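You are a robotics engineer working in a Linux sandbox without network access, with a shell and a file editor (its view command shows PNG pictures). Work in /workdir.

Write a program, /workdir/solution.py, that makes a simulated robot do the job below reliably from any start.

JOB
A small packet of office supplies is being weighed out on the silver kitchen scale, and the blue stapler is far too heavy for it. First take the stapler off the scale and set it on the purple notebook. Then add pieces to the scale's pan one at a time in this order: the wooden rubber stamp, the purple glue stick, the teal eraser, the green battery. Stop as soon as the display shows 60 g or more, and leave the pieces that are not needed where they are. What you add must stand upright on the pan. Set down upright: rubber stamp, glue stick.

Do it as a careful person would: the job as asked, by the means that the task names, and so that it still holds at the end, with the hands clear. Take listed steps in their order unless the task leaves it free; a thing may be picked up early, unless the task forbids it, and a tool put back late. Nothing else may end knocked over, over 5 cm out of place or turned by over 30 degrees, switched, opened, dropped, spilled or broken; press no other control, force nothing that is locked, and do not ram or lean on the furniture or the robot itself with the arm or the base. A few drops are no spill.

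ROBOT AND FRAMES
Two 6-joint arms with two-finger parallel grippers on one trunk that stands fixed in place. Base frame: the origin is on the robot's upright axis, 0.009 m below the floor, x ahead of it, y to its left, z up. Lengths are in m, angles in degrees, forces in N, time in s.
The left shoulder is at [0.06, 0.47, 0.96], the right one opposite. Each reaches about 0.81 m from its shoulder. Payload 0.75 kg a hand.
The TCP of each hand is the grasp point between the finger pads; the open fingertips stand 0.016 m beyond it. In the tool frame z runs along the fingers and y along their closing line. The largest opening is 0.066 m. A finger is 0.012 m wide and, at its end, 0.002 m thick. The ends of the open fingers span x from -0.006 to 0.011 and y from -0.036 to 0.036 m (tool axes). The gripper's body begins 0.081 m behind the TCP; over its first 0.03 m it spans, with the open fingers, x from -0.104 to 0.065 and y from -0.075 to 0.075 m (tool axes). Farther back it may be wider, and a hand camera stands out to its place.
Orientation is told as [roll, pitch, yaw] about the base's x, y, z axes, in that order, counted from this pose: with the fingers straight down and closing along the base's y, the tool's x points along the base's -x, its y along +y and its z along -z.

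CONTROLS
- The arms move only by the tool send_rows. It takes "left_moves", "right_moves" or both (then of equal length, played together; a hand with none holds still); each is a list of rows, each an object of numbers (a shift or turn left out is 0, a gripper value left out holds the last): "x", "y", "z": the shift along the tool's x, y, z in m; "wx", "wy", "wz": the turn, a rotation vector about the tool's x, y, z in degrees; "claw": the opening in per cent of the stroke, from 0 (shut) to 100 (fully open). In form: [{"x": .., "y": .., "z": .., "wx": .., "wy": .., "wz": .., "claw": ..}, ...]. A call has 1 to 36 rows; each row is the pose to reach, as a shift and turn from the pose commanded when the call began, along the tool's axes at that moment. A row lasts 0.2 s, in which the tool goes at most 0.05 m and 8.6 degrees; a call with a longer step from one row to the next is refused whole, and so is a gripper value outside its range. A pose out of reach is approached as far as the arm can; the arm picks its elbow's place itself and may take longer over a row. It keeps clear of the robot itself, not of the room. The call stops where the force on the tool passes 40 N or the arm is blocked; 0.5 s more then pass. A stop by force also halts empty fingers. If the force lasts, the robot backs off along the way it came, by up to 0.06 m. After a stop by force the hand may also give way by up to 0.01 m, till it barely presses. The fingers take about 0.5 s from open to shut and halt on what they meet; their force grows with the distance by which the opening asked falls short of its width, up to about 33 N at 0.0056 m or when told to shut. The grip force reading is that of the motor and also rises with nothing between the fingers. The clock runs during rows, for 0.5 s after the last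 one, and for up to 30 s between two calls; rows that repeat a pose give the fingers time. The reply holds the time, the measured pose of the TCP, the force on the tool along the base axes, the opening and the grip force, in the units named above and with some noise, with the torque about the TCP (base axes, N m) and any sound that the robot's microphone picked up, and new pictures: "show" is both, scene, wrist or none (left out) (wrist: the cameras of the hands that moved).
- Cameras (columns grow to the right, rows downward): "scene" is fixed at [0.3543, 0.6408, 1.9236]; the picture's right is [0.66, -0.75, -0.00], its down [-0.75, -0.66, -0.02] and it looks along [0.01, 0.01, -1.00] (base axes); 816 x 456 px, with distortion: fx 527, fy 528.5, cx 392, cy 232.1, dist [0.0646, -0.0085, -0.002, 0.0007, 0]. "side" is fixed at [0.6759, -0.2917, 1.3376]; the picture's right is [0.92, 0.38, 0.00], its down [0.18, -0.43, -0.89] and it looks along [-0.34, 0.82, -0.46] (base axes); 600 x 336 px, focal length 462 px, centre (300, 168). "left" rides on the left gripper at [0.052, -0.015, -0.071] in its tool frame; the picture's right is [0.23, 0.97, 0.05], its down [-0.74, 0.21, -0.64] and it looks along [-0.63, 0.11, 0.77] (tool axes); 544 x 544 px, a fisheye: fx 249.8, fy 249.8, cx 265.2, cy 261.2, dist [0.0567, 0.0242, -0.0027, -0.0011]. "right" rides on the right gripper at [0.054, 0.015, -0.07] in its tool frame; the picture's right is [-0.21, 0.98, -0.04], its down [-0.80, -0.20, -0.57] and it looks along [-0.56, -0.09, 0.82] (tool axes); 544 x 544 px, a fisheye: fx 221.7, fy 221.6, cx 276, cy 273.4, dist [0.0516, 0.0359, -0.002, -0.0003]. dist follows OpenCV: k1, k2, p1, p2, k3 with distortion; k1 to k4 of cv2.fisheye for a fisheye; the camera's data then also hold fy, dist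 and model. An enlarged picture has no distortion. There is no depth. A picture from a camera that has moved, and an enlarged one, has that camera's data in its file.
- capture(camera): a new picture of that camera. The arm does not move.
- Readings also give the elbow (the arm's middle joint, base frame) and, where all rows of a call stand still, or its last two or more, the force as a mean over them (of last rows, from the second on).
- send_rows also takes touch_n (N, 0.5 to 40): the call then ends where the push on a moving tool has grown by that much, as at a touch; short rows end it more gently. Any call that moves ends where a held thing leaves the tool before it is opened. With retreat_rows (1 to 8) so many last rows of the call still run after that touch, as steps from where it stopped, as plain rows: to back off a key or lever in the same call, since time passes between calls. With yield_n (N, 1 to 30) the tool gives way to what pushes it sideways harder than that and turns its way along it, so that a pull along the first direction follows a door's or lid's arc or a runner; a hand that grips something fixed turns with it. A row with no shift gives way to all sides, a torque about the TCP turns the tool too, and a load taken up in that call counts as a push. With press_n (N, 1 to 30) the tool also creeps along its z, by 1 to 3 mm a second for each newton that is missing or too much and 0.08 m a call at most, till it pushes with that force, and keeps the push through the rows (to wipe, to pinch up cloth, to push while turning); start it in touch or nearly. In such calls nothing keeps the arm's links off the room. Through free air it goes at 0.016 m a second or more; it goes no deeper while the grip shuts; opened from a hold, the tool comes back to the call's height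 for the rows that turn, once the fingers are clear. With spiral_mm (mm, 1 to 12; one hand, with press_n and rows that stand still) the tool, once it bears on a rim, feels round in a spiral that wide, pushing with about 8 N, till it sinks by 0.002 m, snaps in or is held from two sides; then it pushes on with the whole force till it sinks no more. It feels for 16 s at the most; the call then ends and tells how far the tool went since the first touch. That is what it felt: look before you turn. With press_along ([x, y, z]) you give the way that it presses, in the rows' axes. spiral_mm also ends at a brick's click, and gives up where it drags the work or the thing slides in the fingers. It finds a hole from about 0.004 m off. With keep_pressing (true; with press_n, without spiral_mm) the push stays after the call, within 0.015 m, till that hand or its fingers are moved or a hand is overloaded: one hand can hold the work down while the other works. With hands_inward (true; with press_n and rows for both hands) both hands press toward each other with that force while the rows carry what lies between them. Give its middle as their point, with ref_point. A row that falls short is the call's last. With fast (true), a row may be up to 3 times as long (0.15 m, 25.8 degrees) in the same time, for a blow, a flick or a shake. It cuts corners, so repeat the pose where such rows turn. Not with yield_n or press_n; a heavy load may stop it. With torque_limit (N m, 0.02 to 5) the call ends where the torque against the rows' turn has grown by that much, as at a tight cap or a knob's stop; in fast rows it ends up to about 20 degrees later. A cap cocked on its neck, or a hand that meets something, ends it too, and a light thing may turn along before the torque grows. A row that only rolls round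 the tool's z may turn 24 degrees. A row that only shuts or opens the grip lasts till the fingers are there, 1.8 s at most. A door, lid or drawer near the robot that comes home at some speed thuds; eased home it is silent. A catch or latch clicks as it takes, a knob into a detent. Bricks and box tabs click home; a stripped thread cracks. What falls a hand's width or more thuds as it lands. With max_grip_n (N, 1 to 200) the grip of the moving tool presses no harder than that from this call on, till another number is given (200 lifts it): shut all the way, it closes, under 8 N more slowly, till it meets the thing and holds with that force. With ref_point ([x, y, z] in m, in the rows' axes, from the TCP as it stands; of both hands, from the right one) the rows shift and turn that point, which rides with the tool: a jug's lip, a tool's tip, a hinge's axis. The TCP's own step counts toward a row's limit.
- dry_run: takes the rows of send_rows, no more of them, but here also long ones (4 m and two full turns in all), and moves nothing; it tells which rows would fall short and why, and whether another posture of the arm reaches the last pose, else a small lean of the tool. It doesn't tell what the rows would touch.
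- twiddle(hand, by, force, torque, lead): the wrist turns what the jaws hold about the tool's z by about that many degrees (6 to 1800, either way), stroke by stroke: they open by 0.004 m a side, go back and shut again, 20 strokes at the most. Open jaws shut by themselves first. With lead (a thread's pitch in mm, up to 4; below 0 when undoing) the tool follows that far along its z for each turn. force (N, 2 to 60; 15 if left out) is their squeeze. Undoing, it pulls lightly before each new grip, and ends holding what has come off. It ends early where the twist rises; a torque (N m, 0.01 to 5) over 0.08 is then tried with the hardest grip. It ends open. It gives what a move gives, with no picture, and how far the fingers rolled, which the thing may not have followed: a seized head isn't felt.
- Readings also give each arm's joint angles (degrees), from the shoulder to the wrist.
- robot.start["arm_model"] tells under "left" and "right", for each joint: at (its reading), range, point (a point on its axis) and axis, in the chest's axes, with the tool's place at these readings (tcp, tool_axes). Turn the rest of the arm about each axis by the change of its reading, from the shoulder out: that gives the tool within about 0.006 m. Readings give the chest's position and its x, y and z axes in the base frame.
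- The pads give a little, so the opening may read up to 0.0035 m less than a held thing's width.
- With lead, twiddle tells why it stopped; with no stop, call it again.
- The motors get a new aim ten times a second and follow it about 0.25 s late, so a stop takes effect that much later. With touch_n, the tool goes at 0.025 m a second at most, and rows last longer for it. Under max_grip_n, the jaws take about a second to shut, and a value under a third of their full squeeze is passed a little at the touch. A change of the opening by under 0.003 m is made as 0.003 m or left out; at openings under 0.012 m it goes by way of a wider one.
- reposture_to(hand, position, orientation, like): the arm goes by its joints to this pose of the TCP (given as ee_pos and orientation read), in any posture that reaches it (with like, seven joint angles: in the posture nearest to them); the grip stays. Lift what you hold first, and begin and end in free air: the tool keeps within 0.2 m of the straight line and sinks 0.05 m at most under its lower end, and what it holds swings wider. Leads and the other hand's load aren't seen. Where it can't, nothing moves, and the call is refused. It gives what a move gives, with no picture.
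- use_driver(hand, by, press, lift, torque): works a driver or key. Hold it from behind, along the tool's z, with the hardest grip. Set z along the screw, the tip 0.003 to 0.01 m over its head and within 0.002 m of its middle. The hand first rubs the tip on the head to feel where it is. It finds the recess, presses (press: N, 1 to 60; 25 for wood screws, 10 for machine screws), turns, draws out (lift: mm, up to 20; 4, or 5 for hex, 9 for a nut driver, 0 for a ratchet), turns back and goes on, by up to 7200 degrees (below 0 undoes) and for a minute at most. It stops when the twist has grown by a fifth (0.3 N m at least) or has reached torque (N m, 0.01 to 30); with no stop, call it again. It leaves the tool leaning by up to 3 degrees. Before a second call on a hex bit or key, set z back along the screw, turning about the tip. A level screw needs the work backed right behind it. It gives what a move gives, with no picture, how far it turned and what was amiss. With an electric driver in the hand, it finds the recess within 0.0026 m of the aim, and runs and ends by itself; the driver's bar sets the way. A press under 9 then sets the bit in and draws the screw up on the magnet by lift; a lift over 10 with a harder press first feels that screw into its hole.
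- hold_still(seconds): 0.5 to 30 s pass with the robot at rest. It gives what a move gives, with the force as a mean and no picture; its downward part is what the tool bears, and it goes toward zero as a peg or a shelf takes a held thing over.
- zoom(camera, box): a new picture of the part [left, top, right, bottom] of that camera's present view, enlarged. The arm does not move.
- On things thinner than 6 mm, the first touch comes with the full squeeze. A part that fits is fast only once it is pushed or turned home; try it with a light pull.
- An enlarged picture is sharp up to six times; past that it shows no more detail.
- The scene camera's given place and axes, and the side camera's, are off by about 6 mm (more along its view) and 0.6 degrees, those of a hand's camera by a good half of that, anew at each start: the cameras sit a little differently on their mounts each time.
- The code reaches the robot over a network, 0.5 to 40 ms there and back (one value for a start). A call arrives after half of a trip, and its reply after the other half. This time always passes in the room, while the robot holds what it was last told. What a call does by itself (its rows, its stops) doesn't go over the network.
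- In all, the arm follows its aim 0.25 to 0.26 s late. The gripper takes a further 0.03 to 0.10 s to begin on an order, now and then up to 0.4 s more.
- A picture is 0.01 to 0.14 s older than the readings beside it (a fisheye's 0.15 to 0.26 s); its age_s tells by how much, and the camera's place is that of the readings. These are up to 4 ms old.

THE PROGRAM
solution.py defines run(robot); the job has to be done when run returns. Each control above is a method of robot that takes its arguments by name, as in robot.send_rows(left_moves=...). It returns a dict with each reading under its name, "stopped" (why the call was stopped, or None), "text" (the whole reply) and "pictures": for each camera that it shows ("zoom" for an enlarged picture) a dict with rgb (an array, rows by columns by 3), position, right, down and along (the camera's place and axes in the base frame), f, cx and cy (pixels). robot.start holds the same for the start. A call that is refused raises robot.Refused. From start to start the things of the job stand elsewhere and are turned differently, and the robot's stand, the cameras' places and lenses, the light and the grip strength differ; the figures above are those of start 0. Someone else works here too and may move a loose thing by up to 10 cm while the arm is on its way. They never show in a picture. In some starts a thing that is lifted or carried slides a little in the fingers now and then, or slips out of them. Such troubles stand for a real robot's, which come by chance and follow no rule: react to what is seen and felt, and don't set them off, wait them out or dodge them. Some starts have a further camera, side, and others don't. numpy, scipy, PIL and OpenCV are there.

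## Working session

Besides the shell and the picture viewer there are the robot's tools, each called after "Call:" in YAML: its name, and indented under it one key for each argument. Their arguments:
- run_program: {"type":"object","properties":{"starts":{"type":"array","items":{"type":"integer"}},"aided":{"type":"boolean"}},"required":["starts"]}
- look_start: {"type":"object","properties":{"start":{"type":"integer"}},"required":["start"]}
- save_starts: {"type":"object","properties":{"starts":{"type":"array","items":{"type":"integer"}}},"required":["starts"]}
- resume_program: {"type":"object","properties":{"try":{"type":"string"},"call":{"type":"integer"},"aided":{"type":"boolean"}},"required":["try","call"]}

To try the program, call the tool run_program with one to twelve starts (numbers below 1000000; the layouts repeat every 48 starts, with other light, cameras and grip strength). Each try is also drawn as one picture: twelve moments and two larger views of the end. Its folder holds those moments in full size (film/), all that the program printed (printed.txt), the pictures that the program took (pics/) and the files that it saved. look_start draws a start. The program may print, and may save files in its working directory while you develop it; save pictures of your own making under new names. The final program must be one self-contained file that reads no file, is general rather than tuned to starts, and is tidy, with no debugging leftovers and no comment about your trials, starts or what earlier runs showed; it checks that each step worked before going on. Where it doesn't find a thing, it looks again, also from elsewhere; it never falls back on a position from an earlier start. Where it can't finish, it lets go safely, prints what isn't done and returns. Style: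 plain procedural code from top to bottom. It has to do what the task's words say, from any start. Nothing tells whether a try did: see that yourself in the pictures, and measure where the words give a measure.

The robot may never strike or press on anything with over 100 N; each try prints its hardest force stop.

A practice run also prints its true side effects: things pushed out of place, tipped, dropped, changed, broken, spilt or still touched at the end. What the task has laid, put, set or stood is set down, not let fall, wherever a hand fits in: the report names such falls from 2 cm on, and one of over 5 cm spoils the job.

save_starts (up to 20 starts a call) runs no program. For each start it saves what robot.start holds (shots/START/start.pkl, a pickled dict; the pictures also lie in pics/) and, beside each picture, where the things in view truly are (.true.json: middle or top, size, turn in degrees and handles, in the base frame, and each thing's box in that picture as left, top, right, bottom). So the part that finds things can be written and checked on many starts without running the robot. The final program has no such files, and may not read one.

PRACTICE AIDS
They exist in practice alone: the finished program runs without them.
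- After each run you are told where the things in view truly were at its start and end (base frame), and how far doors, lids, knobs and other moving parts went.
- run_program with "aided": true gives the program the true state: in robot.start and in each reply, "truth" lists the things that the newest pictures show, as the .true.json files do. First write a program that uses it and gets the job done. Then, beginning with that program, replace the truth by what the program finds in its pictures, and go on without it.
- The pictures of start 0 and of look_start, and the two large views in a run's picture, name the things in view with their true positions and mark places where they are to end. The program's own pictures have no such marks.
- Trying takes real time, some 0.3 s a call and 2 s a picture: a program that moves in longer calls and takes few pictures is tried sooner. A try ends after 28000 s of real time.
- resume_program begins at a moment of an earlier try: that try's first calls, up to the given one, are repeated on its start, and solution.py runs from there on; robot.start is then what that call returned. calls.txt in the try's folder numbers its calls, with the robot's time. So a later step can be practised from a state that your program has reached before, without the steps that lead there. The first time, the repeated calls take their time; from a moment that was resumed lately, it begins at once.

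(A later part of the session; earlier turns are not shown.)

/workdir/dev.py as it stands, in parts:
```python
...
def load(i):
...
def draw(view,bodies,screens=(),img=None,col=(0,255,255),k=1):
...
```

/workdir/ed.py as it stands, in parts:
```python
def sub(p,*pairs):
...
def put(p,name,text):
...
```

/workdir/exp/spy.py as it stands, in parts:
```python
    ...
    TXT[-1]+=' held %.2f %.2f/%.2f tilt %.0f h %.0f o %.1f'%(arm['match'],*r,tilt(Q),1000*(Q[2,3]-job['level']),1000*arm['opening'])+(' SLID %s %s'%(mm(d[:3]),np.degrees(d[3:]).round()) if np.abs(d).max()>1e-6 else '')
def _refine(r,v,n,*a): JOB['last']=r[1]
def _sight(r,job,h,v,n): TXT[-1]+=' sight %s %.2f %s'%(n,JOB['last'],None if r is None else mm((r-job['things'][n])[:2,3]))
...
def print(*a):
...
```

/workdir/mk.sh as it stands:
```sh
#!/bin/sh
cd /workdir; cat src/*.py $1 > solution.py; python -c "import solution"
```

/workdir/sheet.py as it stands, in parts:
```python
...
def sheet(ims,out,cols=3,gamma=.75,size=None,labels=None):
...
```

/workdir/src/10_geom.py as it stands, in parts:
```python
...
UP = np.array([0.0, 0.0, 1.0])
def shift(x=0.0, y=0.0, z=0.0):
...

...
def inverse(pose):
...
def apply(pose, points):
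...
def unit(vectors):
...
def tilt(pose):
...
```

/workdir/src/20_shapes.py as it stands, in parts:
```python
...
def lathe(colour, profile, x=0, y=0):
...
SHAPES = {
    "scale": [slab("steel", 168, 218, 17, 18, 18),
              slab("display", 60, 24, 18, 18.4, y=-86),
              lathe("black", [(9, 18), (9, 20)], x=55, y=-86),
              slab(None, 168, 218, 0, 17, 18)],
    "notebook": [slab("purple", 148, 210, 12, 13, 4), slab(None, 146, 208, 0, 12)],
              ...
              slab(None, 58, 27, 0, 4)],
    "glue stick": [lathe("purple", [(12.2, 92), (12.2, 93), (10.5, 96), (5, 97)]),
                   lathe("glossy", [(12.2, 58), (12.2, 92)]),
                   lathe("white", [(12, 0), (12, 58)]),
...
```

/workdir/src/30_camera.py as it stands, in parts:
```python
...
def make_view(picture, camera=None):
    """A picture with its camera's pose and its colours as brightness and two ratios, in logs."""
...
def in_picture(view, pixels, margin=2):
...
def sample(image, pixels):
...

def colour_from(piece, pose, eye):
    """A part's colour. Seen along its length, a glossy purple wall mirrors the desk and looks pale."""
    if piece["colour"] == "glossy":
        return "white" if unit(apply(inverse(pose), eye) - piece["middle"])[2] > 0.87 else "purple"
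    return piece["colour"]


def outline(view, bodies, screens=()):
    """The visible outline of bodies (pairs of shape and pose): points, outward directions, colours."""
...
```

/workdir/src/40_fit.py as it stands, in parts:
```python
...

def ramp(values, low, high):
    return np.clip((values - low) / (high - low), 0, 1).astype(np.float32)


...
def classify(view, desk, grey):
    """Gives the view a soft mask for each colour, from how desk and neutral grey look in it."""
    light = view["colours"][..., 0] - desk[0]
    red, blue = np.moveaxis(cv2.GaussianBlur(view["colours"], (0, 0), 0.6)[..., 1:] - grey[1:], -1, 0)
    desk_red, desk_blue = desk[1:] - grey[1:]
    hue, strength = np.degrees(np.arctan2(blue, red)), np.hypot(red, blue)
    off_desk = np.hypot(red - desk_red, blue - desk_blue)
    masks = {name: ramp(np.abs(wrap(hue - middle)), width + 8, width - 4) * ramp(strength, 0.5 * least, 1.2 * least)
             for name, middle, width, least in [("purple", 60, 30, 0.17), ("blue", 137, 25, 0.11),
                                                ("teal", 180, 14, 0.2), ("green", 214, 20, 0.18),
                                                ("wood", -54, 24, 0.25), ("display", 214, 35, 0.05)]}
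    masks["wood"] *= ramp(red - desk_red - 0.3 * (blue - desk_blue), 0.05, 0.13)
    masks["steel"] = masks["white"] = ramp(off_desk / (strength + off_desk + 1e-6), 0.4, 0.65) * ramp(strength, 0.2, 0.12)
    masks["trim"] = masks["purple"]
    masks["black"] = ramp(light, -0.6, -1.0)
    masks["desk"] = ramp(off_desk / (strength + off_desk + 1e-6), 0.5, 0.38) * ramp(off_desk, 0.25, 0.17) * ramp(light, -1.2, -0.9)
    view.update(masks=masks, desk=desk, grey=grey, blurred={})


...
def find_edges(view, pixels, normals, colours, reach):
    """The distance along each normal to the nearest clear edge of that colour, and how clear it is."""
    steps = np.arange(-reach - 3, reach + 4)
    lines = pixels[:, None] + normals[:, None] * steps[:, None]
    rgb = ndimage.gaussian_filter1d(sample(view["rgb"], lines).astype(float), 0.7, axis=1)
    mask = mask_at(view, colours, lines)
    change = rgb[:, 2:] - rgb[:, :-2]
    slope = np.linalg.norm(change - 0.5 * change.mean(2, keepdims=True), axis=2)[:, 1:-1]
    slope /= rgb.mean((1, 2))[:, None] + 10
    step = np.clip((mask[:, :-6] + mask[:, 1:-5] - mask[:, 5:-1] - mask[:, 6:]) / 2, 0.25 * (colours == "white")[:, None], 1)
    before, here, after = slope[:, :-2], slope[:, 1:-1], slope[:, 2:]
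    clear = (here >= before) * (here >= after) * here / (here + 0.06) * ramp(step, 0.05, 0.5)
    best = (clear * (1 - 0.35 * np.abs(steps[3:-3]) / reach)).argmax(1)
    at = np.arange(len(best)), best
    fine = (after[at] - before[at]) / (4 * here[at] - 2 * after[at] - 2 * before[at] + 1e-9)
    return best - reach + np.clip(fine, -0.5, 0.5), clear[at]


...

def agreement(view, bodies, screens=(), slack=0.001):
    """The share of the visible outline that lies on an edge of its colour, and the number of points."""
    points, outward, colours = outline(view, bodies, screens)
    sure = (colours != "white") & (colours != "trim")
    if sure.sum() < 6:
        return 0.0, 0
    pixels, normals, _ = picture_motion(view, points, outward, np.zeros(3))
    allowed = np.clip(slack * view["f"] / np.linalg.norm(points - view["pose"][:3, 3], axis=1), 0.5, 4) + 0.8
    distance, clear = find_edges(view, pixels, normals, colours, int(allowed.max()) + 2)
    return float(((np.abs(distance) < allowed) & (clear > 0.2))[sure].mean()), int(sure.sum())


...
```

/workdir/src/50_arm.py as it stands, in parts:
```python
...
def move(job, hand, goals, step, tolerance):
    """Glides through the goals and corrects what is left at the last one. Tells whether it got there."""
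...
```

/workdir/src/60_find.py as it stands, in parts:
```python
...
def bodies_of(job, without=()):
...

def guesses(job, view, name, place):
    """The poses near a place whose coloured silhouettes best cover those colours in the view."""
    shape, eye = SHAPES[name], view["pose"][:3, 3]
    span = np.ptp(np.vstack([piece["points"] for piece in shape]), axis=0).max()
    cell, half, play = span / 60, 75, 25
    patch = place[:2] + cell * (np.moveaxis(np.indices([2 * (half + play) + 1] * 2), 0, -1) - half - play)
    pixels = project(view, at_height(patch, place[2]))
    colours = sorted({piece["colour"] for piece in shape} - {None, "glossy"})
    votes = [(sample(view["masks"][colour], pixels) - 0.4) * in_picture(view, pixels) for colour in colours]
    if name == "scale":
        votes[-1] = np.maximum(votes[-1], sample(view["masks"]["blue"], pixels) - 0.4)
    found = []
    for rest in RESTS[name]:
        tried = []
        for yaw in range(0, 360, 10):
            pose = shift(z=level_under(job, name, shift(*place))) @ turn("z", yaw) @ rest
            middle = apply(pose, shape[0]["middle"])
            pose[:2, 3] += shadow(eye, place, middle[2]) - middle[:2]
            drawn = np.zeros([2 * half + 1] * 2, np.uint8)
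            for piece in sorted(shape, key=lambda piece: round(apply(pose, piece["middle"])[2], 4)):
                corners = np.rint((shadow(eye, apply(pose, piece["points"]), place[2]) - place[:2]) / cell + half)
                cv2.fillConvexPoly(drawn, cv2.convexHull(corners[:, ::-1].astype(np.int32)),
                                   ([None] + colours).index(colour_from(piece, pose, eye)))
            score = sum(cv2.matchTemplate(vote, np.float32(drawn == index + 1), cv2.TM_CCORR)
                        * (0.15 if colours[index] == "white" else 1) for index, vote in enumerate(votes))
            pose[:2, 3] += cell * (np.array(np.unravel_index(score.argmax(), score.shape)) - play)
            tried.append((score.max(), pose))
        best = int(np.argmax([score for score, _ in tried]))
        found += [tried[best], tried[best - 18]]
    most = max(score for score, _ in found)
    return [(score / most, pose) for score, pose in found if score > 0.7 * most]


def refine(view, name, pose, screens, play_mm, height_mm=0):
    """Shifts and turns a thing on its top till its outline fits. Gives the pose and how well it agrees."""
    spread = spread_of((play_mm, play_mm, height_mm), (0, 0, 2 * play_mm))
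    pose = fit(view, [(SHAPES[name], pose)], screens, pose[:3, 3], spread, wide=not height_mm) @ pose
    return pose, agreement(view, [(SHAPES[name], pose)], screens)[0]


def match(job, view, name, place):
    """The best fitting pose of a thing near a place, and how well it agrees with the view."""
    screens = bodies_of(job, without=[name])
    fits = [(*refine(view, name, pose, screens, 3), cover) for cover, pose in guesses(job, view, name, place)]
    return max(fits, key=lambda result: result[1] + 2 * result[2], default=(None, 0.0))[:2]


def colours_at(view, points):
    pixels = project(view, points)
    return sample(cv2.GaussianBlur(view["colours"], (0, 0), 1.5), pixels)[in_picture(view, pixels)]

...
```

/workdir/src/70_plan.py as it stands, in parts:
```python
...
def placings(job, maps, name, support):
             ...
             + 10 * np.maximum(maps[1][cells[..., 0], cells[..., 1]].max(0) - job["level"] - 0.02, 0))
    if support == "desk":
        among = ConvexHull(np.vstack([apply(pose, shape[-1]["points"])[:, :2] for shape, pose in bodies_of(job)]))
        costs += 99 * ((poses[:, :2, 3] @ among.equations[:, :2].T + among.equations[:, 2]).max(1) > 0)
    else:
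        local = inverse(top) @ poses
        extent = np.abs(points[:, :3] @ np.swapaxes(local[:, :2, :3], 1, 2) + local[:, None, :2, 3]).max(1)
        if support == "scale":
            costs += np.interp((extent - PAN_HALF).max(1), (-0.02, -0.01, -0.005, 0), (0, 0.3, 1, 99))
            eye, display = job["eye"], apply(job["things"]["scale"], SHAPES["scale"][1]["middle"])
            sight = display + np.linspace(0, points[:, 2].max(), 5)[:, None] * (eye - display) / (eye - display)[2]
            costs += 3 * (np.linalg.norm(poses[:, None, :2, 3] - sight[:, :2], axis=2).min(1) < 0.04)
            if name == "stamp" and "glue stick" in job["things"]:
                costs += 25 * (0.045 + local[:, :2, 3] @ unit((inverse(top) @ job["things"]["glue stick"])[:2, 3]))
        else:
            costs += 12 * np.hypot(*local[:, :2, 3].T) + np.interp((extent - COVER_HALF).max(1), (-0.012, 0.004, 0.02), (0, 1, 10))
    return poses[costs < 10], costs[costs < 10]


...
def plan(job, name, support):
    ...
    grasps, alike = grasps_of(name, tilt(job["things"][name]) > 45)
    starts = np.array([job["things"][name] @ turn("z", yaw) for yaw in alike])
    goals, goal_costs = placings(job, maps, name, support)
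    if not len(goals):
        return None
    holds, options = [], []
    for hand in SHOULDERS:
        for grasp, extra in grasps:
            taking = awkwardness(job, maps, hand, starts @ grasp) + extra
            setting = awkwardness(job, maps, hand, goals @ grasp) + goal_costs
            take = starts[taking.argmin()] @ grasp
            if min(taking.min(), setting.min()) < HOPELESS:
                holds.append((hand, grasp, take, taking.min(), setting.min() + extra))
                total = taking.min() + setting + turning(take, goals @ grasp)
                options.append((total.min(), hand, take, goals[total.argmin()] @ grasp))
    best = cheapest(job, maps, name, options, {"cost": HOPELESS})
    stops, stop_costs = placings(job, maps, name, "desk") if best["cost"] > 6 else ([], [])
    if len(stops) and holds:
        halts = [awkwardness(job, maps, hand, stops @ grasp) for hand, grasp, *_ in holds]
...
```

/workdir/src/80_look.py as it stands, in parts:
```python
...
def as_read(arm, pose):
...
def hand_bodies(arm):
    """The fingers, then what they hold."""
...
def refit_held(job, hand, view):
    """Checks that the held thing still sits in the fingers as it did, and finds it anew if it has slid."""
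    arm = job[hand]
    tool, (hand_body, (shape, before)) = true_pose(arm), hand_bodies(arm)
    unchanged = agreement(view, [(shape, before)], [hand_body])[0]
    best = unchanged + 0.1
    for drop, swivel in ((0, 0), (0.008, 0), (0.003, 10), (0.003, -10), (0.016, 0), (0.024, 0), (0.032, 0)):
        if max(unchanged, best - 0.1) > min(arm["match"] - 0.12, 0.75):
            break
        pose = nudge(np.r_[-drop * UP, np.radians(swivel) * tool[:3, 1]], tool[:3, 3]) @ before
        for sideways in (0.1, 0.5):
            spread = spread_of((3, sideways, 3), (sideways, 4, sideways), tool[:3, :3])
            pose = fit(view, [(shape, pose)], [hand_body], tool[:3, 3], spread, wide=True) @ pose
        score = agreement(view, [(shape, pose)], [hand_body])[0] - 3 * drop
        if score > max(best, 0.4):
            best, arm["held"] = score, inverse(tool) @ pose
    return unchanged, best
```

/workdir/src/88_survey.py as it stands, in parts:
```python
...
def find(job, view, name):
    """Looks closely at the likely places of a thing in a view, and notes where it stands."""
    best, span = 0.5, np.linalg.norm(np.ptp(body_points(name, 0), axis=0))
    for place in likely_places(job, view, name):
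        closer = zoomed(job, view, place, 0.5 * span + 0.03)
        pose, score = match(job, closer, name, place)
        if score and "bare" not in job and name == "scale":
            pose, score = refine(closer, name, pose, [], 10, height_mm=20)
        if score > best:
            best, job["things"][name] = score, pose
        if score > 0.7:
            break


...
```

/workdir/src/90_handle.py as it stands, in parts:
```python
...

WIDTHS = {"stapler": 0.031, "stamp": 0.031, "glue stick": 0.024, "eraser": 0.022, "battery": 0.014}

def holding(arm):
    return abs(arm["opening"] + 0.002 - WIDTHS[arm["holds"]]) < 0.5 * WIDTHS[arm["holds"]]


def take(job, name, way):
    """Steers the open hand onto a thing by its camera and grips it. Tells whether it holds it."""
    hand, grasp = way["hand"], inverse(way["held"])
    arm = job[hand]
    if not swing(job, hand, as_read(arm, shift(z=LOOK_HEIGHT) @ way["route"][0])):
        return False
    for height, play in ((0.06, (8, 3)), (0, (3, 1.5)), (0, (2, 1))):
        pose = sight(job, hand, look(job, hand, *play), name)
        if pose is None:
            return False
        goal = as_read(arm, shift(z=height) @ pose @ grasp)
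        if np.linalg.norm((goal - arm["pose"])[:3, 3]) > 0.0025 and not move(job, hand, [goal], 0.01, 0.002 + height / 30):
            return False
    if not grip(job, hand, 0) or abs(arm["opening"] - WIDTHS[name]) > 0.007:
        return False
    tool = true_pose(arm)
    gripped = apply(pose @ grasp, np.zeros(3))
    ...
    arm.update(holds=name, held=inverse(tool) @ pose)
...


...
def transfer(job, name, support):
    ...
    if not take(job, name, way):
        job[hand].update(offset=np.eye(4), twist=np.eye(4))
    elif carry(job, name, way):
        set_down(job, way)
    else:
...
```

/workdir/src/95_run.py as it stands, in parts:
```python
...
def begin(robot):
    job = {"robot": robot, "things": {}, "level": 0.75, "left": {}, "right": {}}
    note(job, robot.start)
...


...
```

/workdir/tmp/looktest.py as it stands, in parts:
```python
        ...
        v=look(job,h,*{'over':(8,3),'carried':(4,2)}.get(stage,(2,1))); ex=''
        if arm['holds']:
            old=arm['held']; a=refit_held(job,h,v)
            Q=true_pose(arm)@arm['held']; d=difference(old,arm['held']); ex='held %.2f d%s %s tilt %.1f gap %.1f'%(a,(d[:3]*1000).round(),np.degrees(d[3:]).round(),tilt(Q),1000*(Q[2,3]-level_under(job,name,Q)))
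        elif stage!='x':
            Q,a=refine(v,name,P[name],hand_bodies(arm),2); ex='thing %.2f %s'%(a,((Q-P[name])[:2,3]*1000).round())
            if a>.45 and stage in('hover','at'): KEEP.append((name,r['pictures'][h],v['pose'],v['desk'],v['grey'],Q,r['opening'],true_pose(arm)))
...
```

```bash
cd /workdir && cut -c1-260 runs/008_start97/trace.txt; grep survey runs/008_start9[69]/trace.txt | sed -n '4p;9p' | cut -c1-300
cat > show.py <<'E'
from dev import *
import sys
ims=[];lab=[];cache={}
for a in sys.argv[1:]:
    run,idx=a.split(':'); d=sorted(glob.glob(f'runs/*_start{run}'))[-1]; L=pickle.load(open(d+'/log.pkl','rb'))
    for i in eval('['+idx+']'):
        t,n,k,r=L[i-1]
        if not r.get('pictures'): print('none',i,t,n); continue
        v=make_view(list(r['pictures'].values())[0]); im=np.ascontiguousarray(v['rgb'][...,::-1])
        if 'state' in r:
            job=r['state']; arm=job[k['camera']]; v['pose']=r['view']['pose']
            im=draw(v,hand_bodies(arm),img=draw(v,bodies_of(job,[arm['holds']]),hand_bodies(arm)),col=(0,255,0))
        elif 'match' in r and r['match'][2][0] is not None:
            im=draw(v,[(SHAPES[r['match'][0]],r['match'][2][0])]); H,W=im.shape[:2]; im=im[:,(W-H)//2:(W+H)//2]
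        ims.append(im); lab.append(f'{run}:{i} {t}')
sheet(ims,'tmp/a.png',min(4,len(ims)),size=400 if len(ims)>2 else 700,labels=lab)
E
```

```text
 15 survey True L0.734 sl73 ne100 sp99 sm100 ge51 ge98 es96 bt47 bt0 bt0 bt0  scale[527 -17] noteb[409 199] stapl[544 -15] stamp[227  89] glue [ 371 -207] erase[332 -90]
 15 PLAN stapler left c7.0 lean 50 to [409 199 747]
 18 look l 0.89 [ -7  -7 -15] [1 0 2] sight stapler 1.00 [0 0]
 20 look l 0.88 [ -9 -10 -15] [0 0 4] sight stapler 1.00 [0 0]
 25 look l 0.33 [ -8 -11 -14] [ 0 -1  3] sight stapler 0.13 None
 25 FAIL take
 40 survey True L0.734 sl97 ne100 sp99 sm100 ge51 ge98 es96 bt47 bt0 bt0 bt0  scale[527 -17] noteb[409 199] stapl[544 -15] stamp[227  89] glue [ 371 -207] erase[332 -90]
 40 PLAN stapler left c7.1 lean 50 to [409 199 747]
 43 look l 0.99 [-12  -8 -14] [ 0 -1  3] sight stapler 1.00 [1 0]
 45 look l 0.92 [-14  -9 -15] [ 0 -1  3] sight stapler 1.00 [0 0]
 48 look l 0.64 [-21 -11 -13] [ 0 -2  3] sight stapler 0.61 [0 0]
 51 look l 0.62 [-21 -11 -13] [ 0 -2  3]
 53 look l 0.93 [-21 -11 -13] [ 0 -1  4] held 0.34 0.38/0.48 tilt 0 h 34 o 31.9
 55 look l 0.96 [-19 -15 -13] [ 1 -2  3] held 0.34 0.28/0.38 tilt 1 h 38 o 31.9
 57 look l 0.95 [-19 -15 -13] [ 1 -2  3] held 0.34 0.36/0.46 tilt 1 h 36 o 31.9
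 58 STOP stopped in row 6 (left hand): the held thing left the tool; the commanded pose is now the measured one
 58 FAIL carry
 74 survey True L0.734 sl98 ne80 sp92 sm100 ge51 ge98 es96 bt47 bt0 bt0 bt0  scale[527 -17] noteb[409 199] stapl[462 116] stamp[227  89] glue [ 371 -207] erase[332 -90]
 74 PLAN stapler left c1.5 lean 0 to [409 199 747]
 77 look l 0.98 [-21 -16  -4] [-1 -4  2] sight stapler 1.00 [0 0]
 79 look l 0.98 [-21 -16  -4] [-2 -4  3] sight stapler 0.99 [0 0]
 82 look l 0.82 [-20 -14  -5] [-2 -4  3] sight stapler 0.88 [0 0]
 85 look l 0.86 [-20 -14  -5] [-2 -4  3]
 87 look l 0.90 [-20 -14  -5] [-1 -3  3] held 0.87 0.98/1.08 tilt 1 h 30 o 29.1
 89 look l 0.89 [-18 -19  -6] [ 0 -3  3] held 0.87 1.00/1.10 tilt 2 h 32 o 29.1
 91 look l 0.90 [-16 -19  -4] [ 1 -2  3] held 0.87 1.00/1.10 tilt 2 h 31 o 29.0
 93 look l 0.94 [-15 -19  -4] [ 1 -2  3] held 0.87 0.98/1.08 tilt 1 h 25 o 29.0
 99 lowered gap 1.2
115 survey True L0.734 sl98 ne100 sp85 sm100 ge51 ge96 es96 bt47 bt0 bt0 bt0  scale[527 -17] noteb[409 199] stapl[411 198] stamp[227  89] glue [ 371 -207] erase[332 -90]
116 weigh 0
116 PLAN stamp left c5.3 lean 40 to [543  14 752]
121 look l 0.97 [  9  -6 -17] [2 4 2] sight stamp 0.97 [0 0]
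123 look l 0.99 [  9  -5 -18] [3 3 2] sight stamp 0.99 [0 0]
126 look l 0.98 [  8  -5 -18] [2 3 2] sight stamp 0.98 [0 0]
128 look l 0.00 [  8  -5 -18] [2 3 2]
130 look l 0.00 [  8  -5 -18] [2 3 2] held 0.69 0.66/0.76 tilt 1 h 16 o 24.9
132 look l 0.52 [  6  -4 -18] [3 3 2] held 0.69 0.69/0.79 tilt 1 h 22 o 24.9
134 look l 0.86 [  2   1 -21] [2 2 3] held 0.69 0.73/0.83 tilt 2 h 30 o 24.9
136 look l 0.75 [ -3   5 -20] [1 2 4] held 0.69 0.76/0.86 tilt 2 h 38 o 24.9
138 look l 0.89 [ -8   4 -18] [1 2 4] held 0.69 0.74/0.84 tilt 1 h 41 o 24.9
140 look l 1.00 [ -8   2 -18] [1 1 4] held 0.69 0.76/0.86 tilt 1 h 37 o 24.9
142 look l 1.00 [ -8   2 -17] [1 1 4] held 0.69 0.79/0.89 tilt 0 h 27 o 24.9
147 lowered gap -1.3
165 survey True L0.734 sl0 sl99 ne100 sp93 sm95 ge51 ge98 es96 bt47 bt0 bt0 bt0  scale[527 -17] noteb[409 199] stapl[411 198] stamp[538  14] glue [ 371 -207] erase[332 -90]
166 weigh 45
166 PLAN glue stick right c2.8 lean 20 to [503 -64 752]
170 look r 0.86 [ -2 -14 -11] [-2  0  1] sight glue stick 1.00 [0 0]
172 look r 0.83 [ -2 -15 -11] [-2  1  1] sight glue stick 0.98 [0 0]
175 look r 0.91 [ -1 -15 -11] [-2  1  1] sight glue stick 0.95 [0 0]
177 look r 0.86 [ -1 -15 -11] [-2  1  1]
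180 look r 0.88 [ -1 -15 -11] [-2  0  1] held 0.88 0.82/0.92 tilt 0 h 18 o 23.6
183 look r 0.79 [ -1 -16 -11] [-2  1  1] held 0.88 0.82/0.92 tilt 1 h 20 o 23.6
185 look r 0.99 [ -3 -17 -11] [-2  2  1] held 0.88 0.70/0.80 tilt 1 h 39 o 23.6
187 look r 0.82 [ -3 -16 -11] [-1  1  1] held 0.88 0.85/0.95 tilt 0 h 38 o 23.6
189 look r 0.87 [ -3 -16 -11] [-2  1  1] held 0.88 0.81/0.91 tilt 0 h 28 o 23.6
193 lowered gap 0.3
209 survey True L0.734 sl0 sl99 ne100 sp91 sm97 ge80 es96 bt48 bt0 bt0 bt0  scale[527 -17] noteb[409 199] stapl[411 198] stamp[538  14] glue [460 -43]L erase[332 -90]
209 PLAN glue stick None
runs/008_start96/trace.txt:146 survey True L0.751 sl10 sl99 ne78 sp68 sm75 ge52 ge43 ge22 es96 bt0 bt0 bt81  scale[532 778] noteb[327 919] stapl[327 920] stamp[515 802] glue [548 666]L erase[440 604] batte[683 646]L
runs/008_start99/trace.txt:130 survey True L0.738 sl94 ne100 sp100 sm94 ge67 ge50 ge0 ge0 es96 bt80  scale[517  -9] noteb[425 213] stapl[427 208] stamp[547  23] glue [453 -24]L erase[323 -61] batte[ 576 -189]L
```

```bash
cd /workdir && python show.py 97:25,48,53,57,128,206 96:140,141,142 99:125,126,127
```

```text
(no output)
```

View /workdir/tmp/a.png

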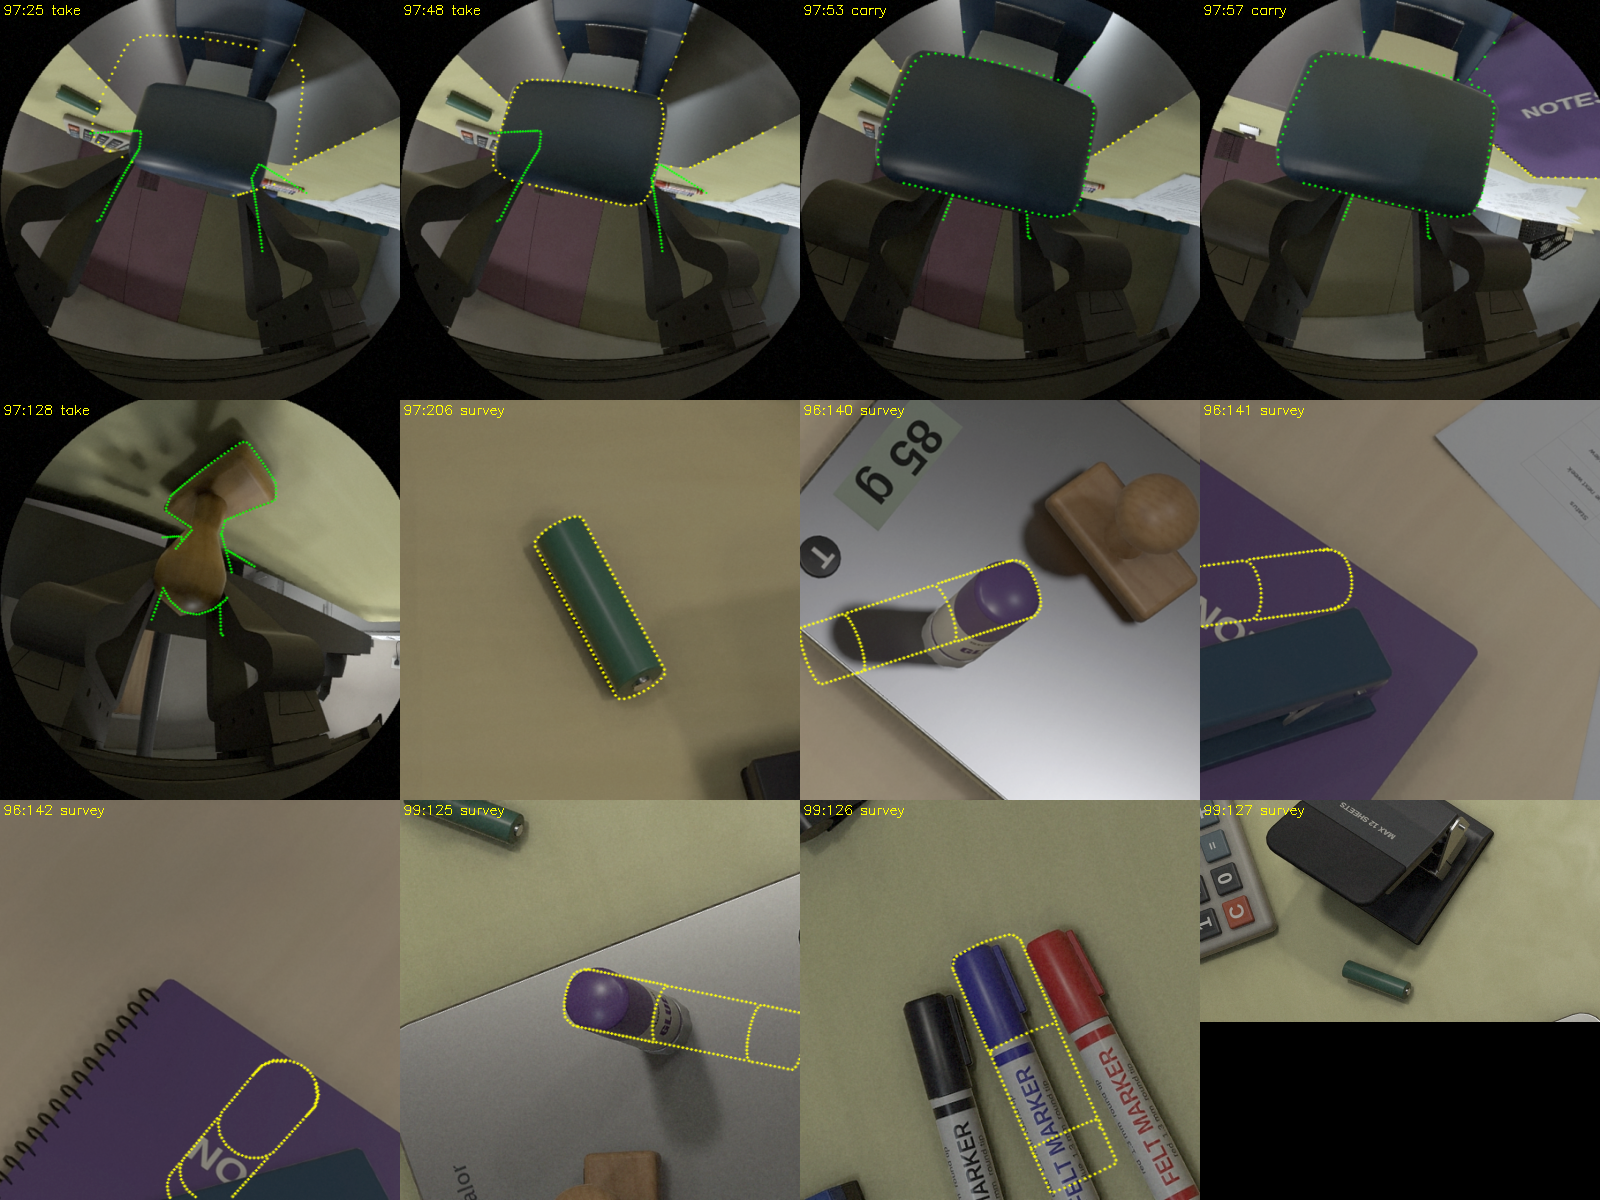

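```bash
cd /workdir && python - <<'E'
from ed import *
sub('src/20_shapes.py',('''[lathe("purple", [(12.2, 92)''','''[lathe("cap top", [(12.2, 92)'''),('lathe("glossy"','lathe("cap wall"'))
put('src/30_camera.py','colour_from','''
def colour_from(piece, pose, eye):
    """A part's colour. The glossy cap is all purple from the side; from above, its wall mirrors the desk."""
    if piece["colour"] in ("cap top", "cap wall") and unit(apply(inverse(pose), eye) - 0.075 * UP)[2] < 0.87:
        return "purple"
    return piece["colour"]
''')
sub('src/40_fit.py',('masks["trim"] = masks["purple"]','masks["trim"] = masks["cap top"] = masks["cap wall"] = masks["purple"]'),
('''    step = np.clip((mask[:, :-6] + mask[:, 1:-5] - mask[:, 5:-1] - mask[:, 6:]) / 2, 0.25 * (colours == "white")[:, None], 1)
''','''    floor = 0.25 * (np.isin(colours, FAINT)[:, None] + (colours == "cap top")[:, None] * mask[:, :-6])
    step = np.maximum((mask[:, :-6] + mask[:, 1:-5] - mask[:, 5:-1] - mask[:, 6:]) / 2, floor)
'''),('''

def ramp(''','''
FAINT = ["white", "trim", "cap wall"]


def ramp('''),
('''slack=0.001):''','''faint=0.0):'''),
('''    sure = (colours != "white") & (colours != "trim")
    if sure.sum() < 6:
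        return 0.0, 0
''','''    weights = np.where(np.isin(colours, FAINT), faint, 1.0)
    if weights.sum() < 6:
        return 0.0
'''),('slack * view','0.001 * view'),(', and the number of points."""','; faint is the weight of pale parts."""'),
('''float(((np.abs(distance) < allowed) & (clear > 0.2))[sure].mean()), int(sure.sum())''','''float(np.average((np.abs(distance) < allowed) & (clear > 0.2), weights=weights))'''))
sub('src/60_find.py',('''{piece["colour"] for piece in shape} - {None, "glossy"})
    votes = [(sample(view["masks"][colour], pixels) - 0.4) * in_picture(view, pixels) for colour in colours]
    if name == "scale":
        votes[-1] = np.maximum(votes[-1], sample(view["masks"]["blue"], pixels) - 0.4)
''','''{piece["colour"] for piece in shape} - {None})
    votes = [votes_for(view, colour, pixels) * in_picture(view, pixels) for colour in colours]
'''),('.index(colour_from(piece, pose, eye)))','.index(piece["colour"]))'),
('''cv2.TM_CCORR)
                        * (0.15 if colours[index] == "white" else 1) for''','''cv2.TM_CCORR)
                        for'''),
('''def guesses(''','''def votes_for(view, colour, pixels):
    """How much each pixel speaks for or against a part of that colour lying there."""
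    mask = sample(view["masks"][colour], pixels)
    if colour == "white":
        return 0.15 * (mask - max(0.4, np.percentile(mask, 70)))
    if colour == "steel":
        mask = np.maximum(mask, sample(view["masks"]["blue"], pixels))
    return np.maximum(mask - 0.4, -0.1 if colour == "cap wall" else -0.4)


def guesses('''),('[(SHAPES[name], pose)], screens)[0]','[(SHAPES[name], pose)], screens)'))
put('src/60_find.py','match','''
def match(job, view, name, place):
    """The best fitting pose of a thing near a place, and how well it agrees with the view."""
    screens, fits = bodies_of(job, without=[name]), [(0.0, None, 0.0)]
    for cover, pose in guesses(job, view, name, place):
        pose, score = refine(view, name, pose, screens, 3)
        whole = agreement(view, [(SHAPES[name], pose)], screens, faint=1.0)
        fits.append((whole + 2 * cover - 0.1 * (tilt(pose) > 45), pose, (score + whole) / 2))
    return max(fits, key=lambda result: result[0])[1:]
''')
s=open('src/80_look.py').read().replace('screens)[0]','screens)').replace('[hand_body])[0]','[hand_body])'); open('src/80_look.py','w').write(s)
sub('src/70_plan.py',('''(0, 0.3, 1, 99))
''','''(0, 0.3, 1, 99))
            costs += np.interp(np.hypot(*local[:, :2, 3].T), (0.03, 0.045, 0.065), (0, 0.5, 3))
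'''))
sub('src/90_handle.py',('"stapler": 0.031, "stamp": 0.031, "glue stick": 0.024, "eraser": 0.022, "battery": 0.014','"stapler": 0.030, "stamp": 0.027, "glue stick": 0.022, "eraser": 0.021, "battery": 0.013'),('+ 0.002 - WIDTHS','- WIDTHS'))
E
cat > tmp/rematch.py <<'E'
from dev import *
import sys
name=sys.argv[1]
for d in sorted(glob.glob('runs/'+sys.argv[2])):
    L=pickle.load(open(d+'/log.pkl','rb')); out=[]; n=0
    for i,(t,m,k,r) in enumerate(L):
        if 'survey' in r: out.append('|'); n+=1
        if n>5: break
        if r.get('match',[0])[0]!=name: continue
        S=next(x[3] for x in L[i:] if 'survey' in x[3]); job=dict(S['survey']); order=list(SHAPES); job['things']={a:b for a,b in job['things'].items() if order.index(a)<order.index(name)}
        z=make_view(r['pictures']['zoom']); classify(z,**S['scene']); p,sc=match(job,z,name,r['match'][1])
        if p is not None: out.append('%d:%.0f%s'%(i+1,100*sc,'L'*int(tilt(p)>9)))
    print(d[5:],' '.join(out))
E
python -c "exec(open('tmp/rematch.py').read())" "glue stick" '008*'; python -c "exec(open('tmp/findtest.py').read())" | grep -o "glue[^|]*" | tr '\n' ' '; python trace.py runs/008_start97 44 59
```

```text
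008_start105 9:98 | 47:98 | 88:98 | 128:97 |
008_start96 10:99 | 54:98 | 98:98 | 140:98 141:32 142:22 | 163:98 164:31 165:22 |
008_start97 9:56L 10:97 | 34:57L 35:97 | 68:56L 69:97 | 109:56L 110:97 | 159:56L 160:98 | 204:96 |
008_start99 9:96 | 47:98 | 89:98 | 125:94 126:53L | 141:96 142:29L | 157:96 158:56L |
glue  0.99 #0 [ 0 -1] 0  glue  0.97 #1 [ 0 -2] 0  glue  0.93 #0 [ 0 -1] 0  glue  0.94 #0 [ 3 -3] 0  glue  0.95 #0 [-1 -3] 0  glue  0.98 #0 [ 2 -1] 0  glue  0.98 #0 [0 0] 0  glue  1.00 #0 [0 0] 0  glue  0.99 #0 [-1  0] 0  glue  0.95 #0 [0 0] 0  glue  0.99 #0 [ 0 -1] 0  glue  0.95 #0 [-2 -2] 0  45 take l t55 7 [36 -2 38  1  0 -1] [ 0.545 -0.009  0.814] [ 53  59  54 -53  40  80] F23 0.066 
46 take l t56 2 [8 4 3 0 1 1] [ 0.546 -0.006  0.811] [ 53  59  54 -53  40  80] F6 0.066 
48 take l t57 2 [-9 -1  3  1  0 -1] [ 0.552 -0.006  0.81 ] [ 52  60  52 -51  40  78] F24 0.066 
49 take l t58 4 [0 0 0 0 0 0] [ 0.553 -0.005  0.81 ] [ 52  60  52 -51  40  78] F10 0.0321 
51 carry l t60 3 [-36  -6 -35   1  -2  -1] [ 0.548 -0.006  0.826] [ 53  58  54 -50  41  77] F29 0.0319 
53 carry l t62 7 [ 21  46 -27 -11  -1 -10] [0.52  0.044 0.829] [ 55  52  66 -57  50  97] F26 0.0319 
55 carry l t64 8 [ 21  67 -22 -14   0 -12] [0.483 0.106 0.828] [ 56  46  76 -56  61 112] F23 0.0319 
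57 carry l t66 6 [  4  60  -4 -12   0 -10] [0.451 0.154 0.833] [ 56  42  83 -52  70 123] F5 0.0 stopped in row 6 (left hand): the held thing left the tool; 
58 let_go l t68 4 [0 0 0 0 0 0] [0.451 0.154 0.833] [ 56  42  83 -52  70 123] F5 0.0655 
```

View /workdir/runs/008_start97/film.png

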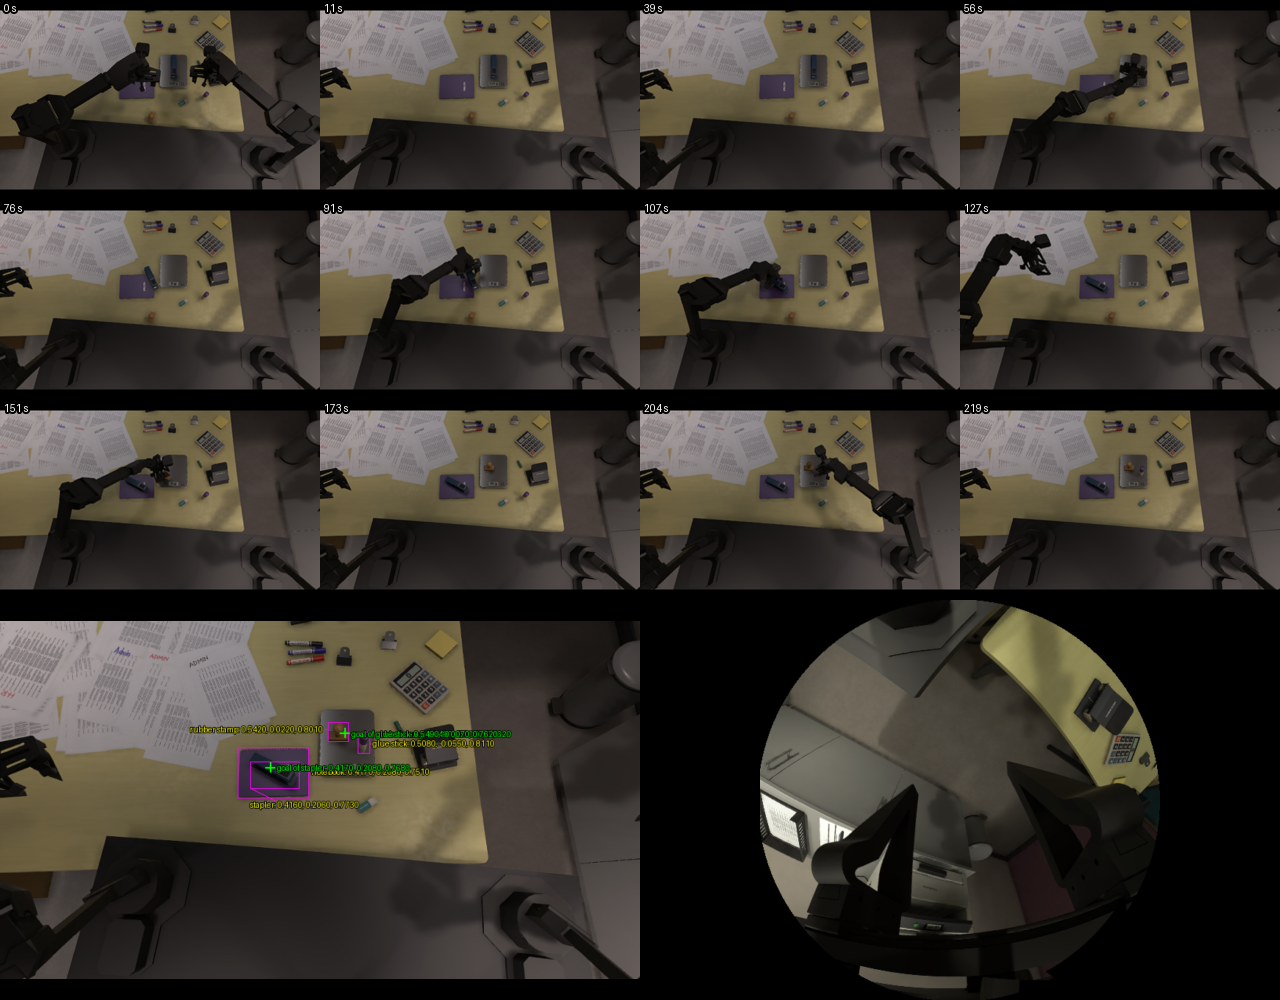

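```bash
cd /workdir && python - <<'E'
from ed import *
sub('src/88_survey.py',('best, span = 0.5, np','best, span = 0.62 if name == "glue stick" else 0.45, np'))
sub('src/90_handle.py',('((0.06, (8, 3)), (0, (3, 1.5)), (0, (2, 1)))','((0.06, (8, 3)), (0.022, (3, 1.5)), (0, (2, 1)))'),
('''        goal = as_read(arm, shift(z=height) @ pose @ grasp)
        if np.linalg.norm((goal - arm["pose"])[:3, 3]) > 0.0025 and not move(job, hand, [goal], 0.01, 0.002 + height / 30):
''','''        if not move(job, hand, [as_read(arm, shift(z=height) @ pose @ grasp)], 0.01, 0.004 if height else 0.002):
'''),('''        job[hand].update(offset=np.eye(4), twist=np.eye(4))
''','''        job[hand].update(offset=np.eye(4), twist=np.eye(4))
        job["missed"].append(way["route"][0])
'''))
sub('src/95_run.py',('"things": {}, ','"things": {}, "missed": [], '))
sub('src/70_plan.py',('''starts @ grasp) + extra
''','''starts @ grasp) + extra
            taking += sum(2.0 * (np.linalg.norm((starts @ grasp - pose) * [1, 1, 1, 10], axis=(1, 2)) < 0.3) for pose in job["missed"])
'''))
sub('exp/spy.py',('''def _refine(''','''    if arm['holds']:
        sup='notebook' if arm['holds']=='stapler' else 'scale'; B=[(SHAPES[sup],job['things'][sup])]; S=hand_bodies(arm)+bodies_of(job,[sup,arm['holds']])
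        TXT[-1]+=' sup %.2f/%d'%(agreement(v,B,S),len(outline(v,B,S)[0]))
    if np.abs(d).max()>1e-6: JOB['line'].append('s%.0f/%.0f'%(1000*np.linalg.norm(d[:3]),np.degrees(np.linalg.norm(d[3:]))))
def _refine('''))
E
./mk.sh exp/spy.py
```

```text
(no output)
```

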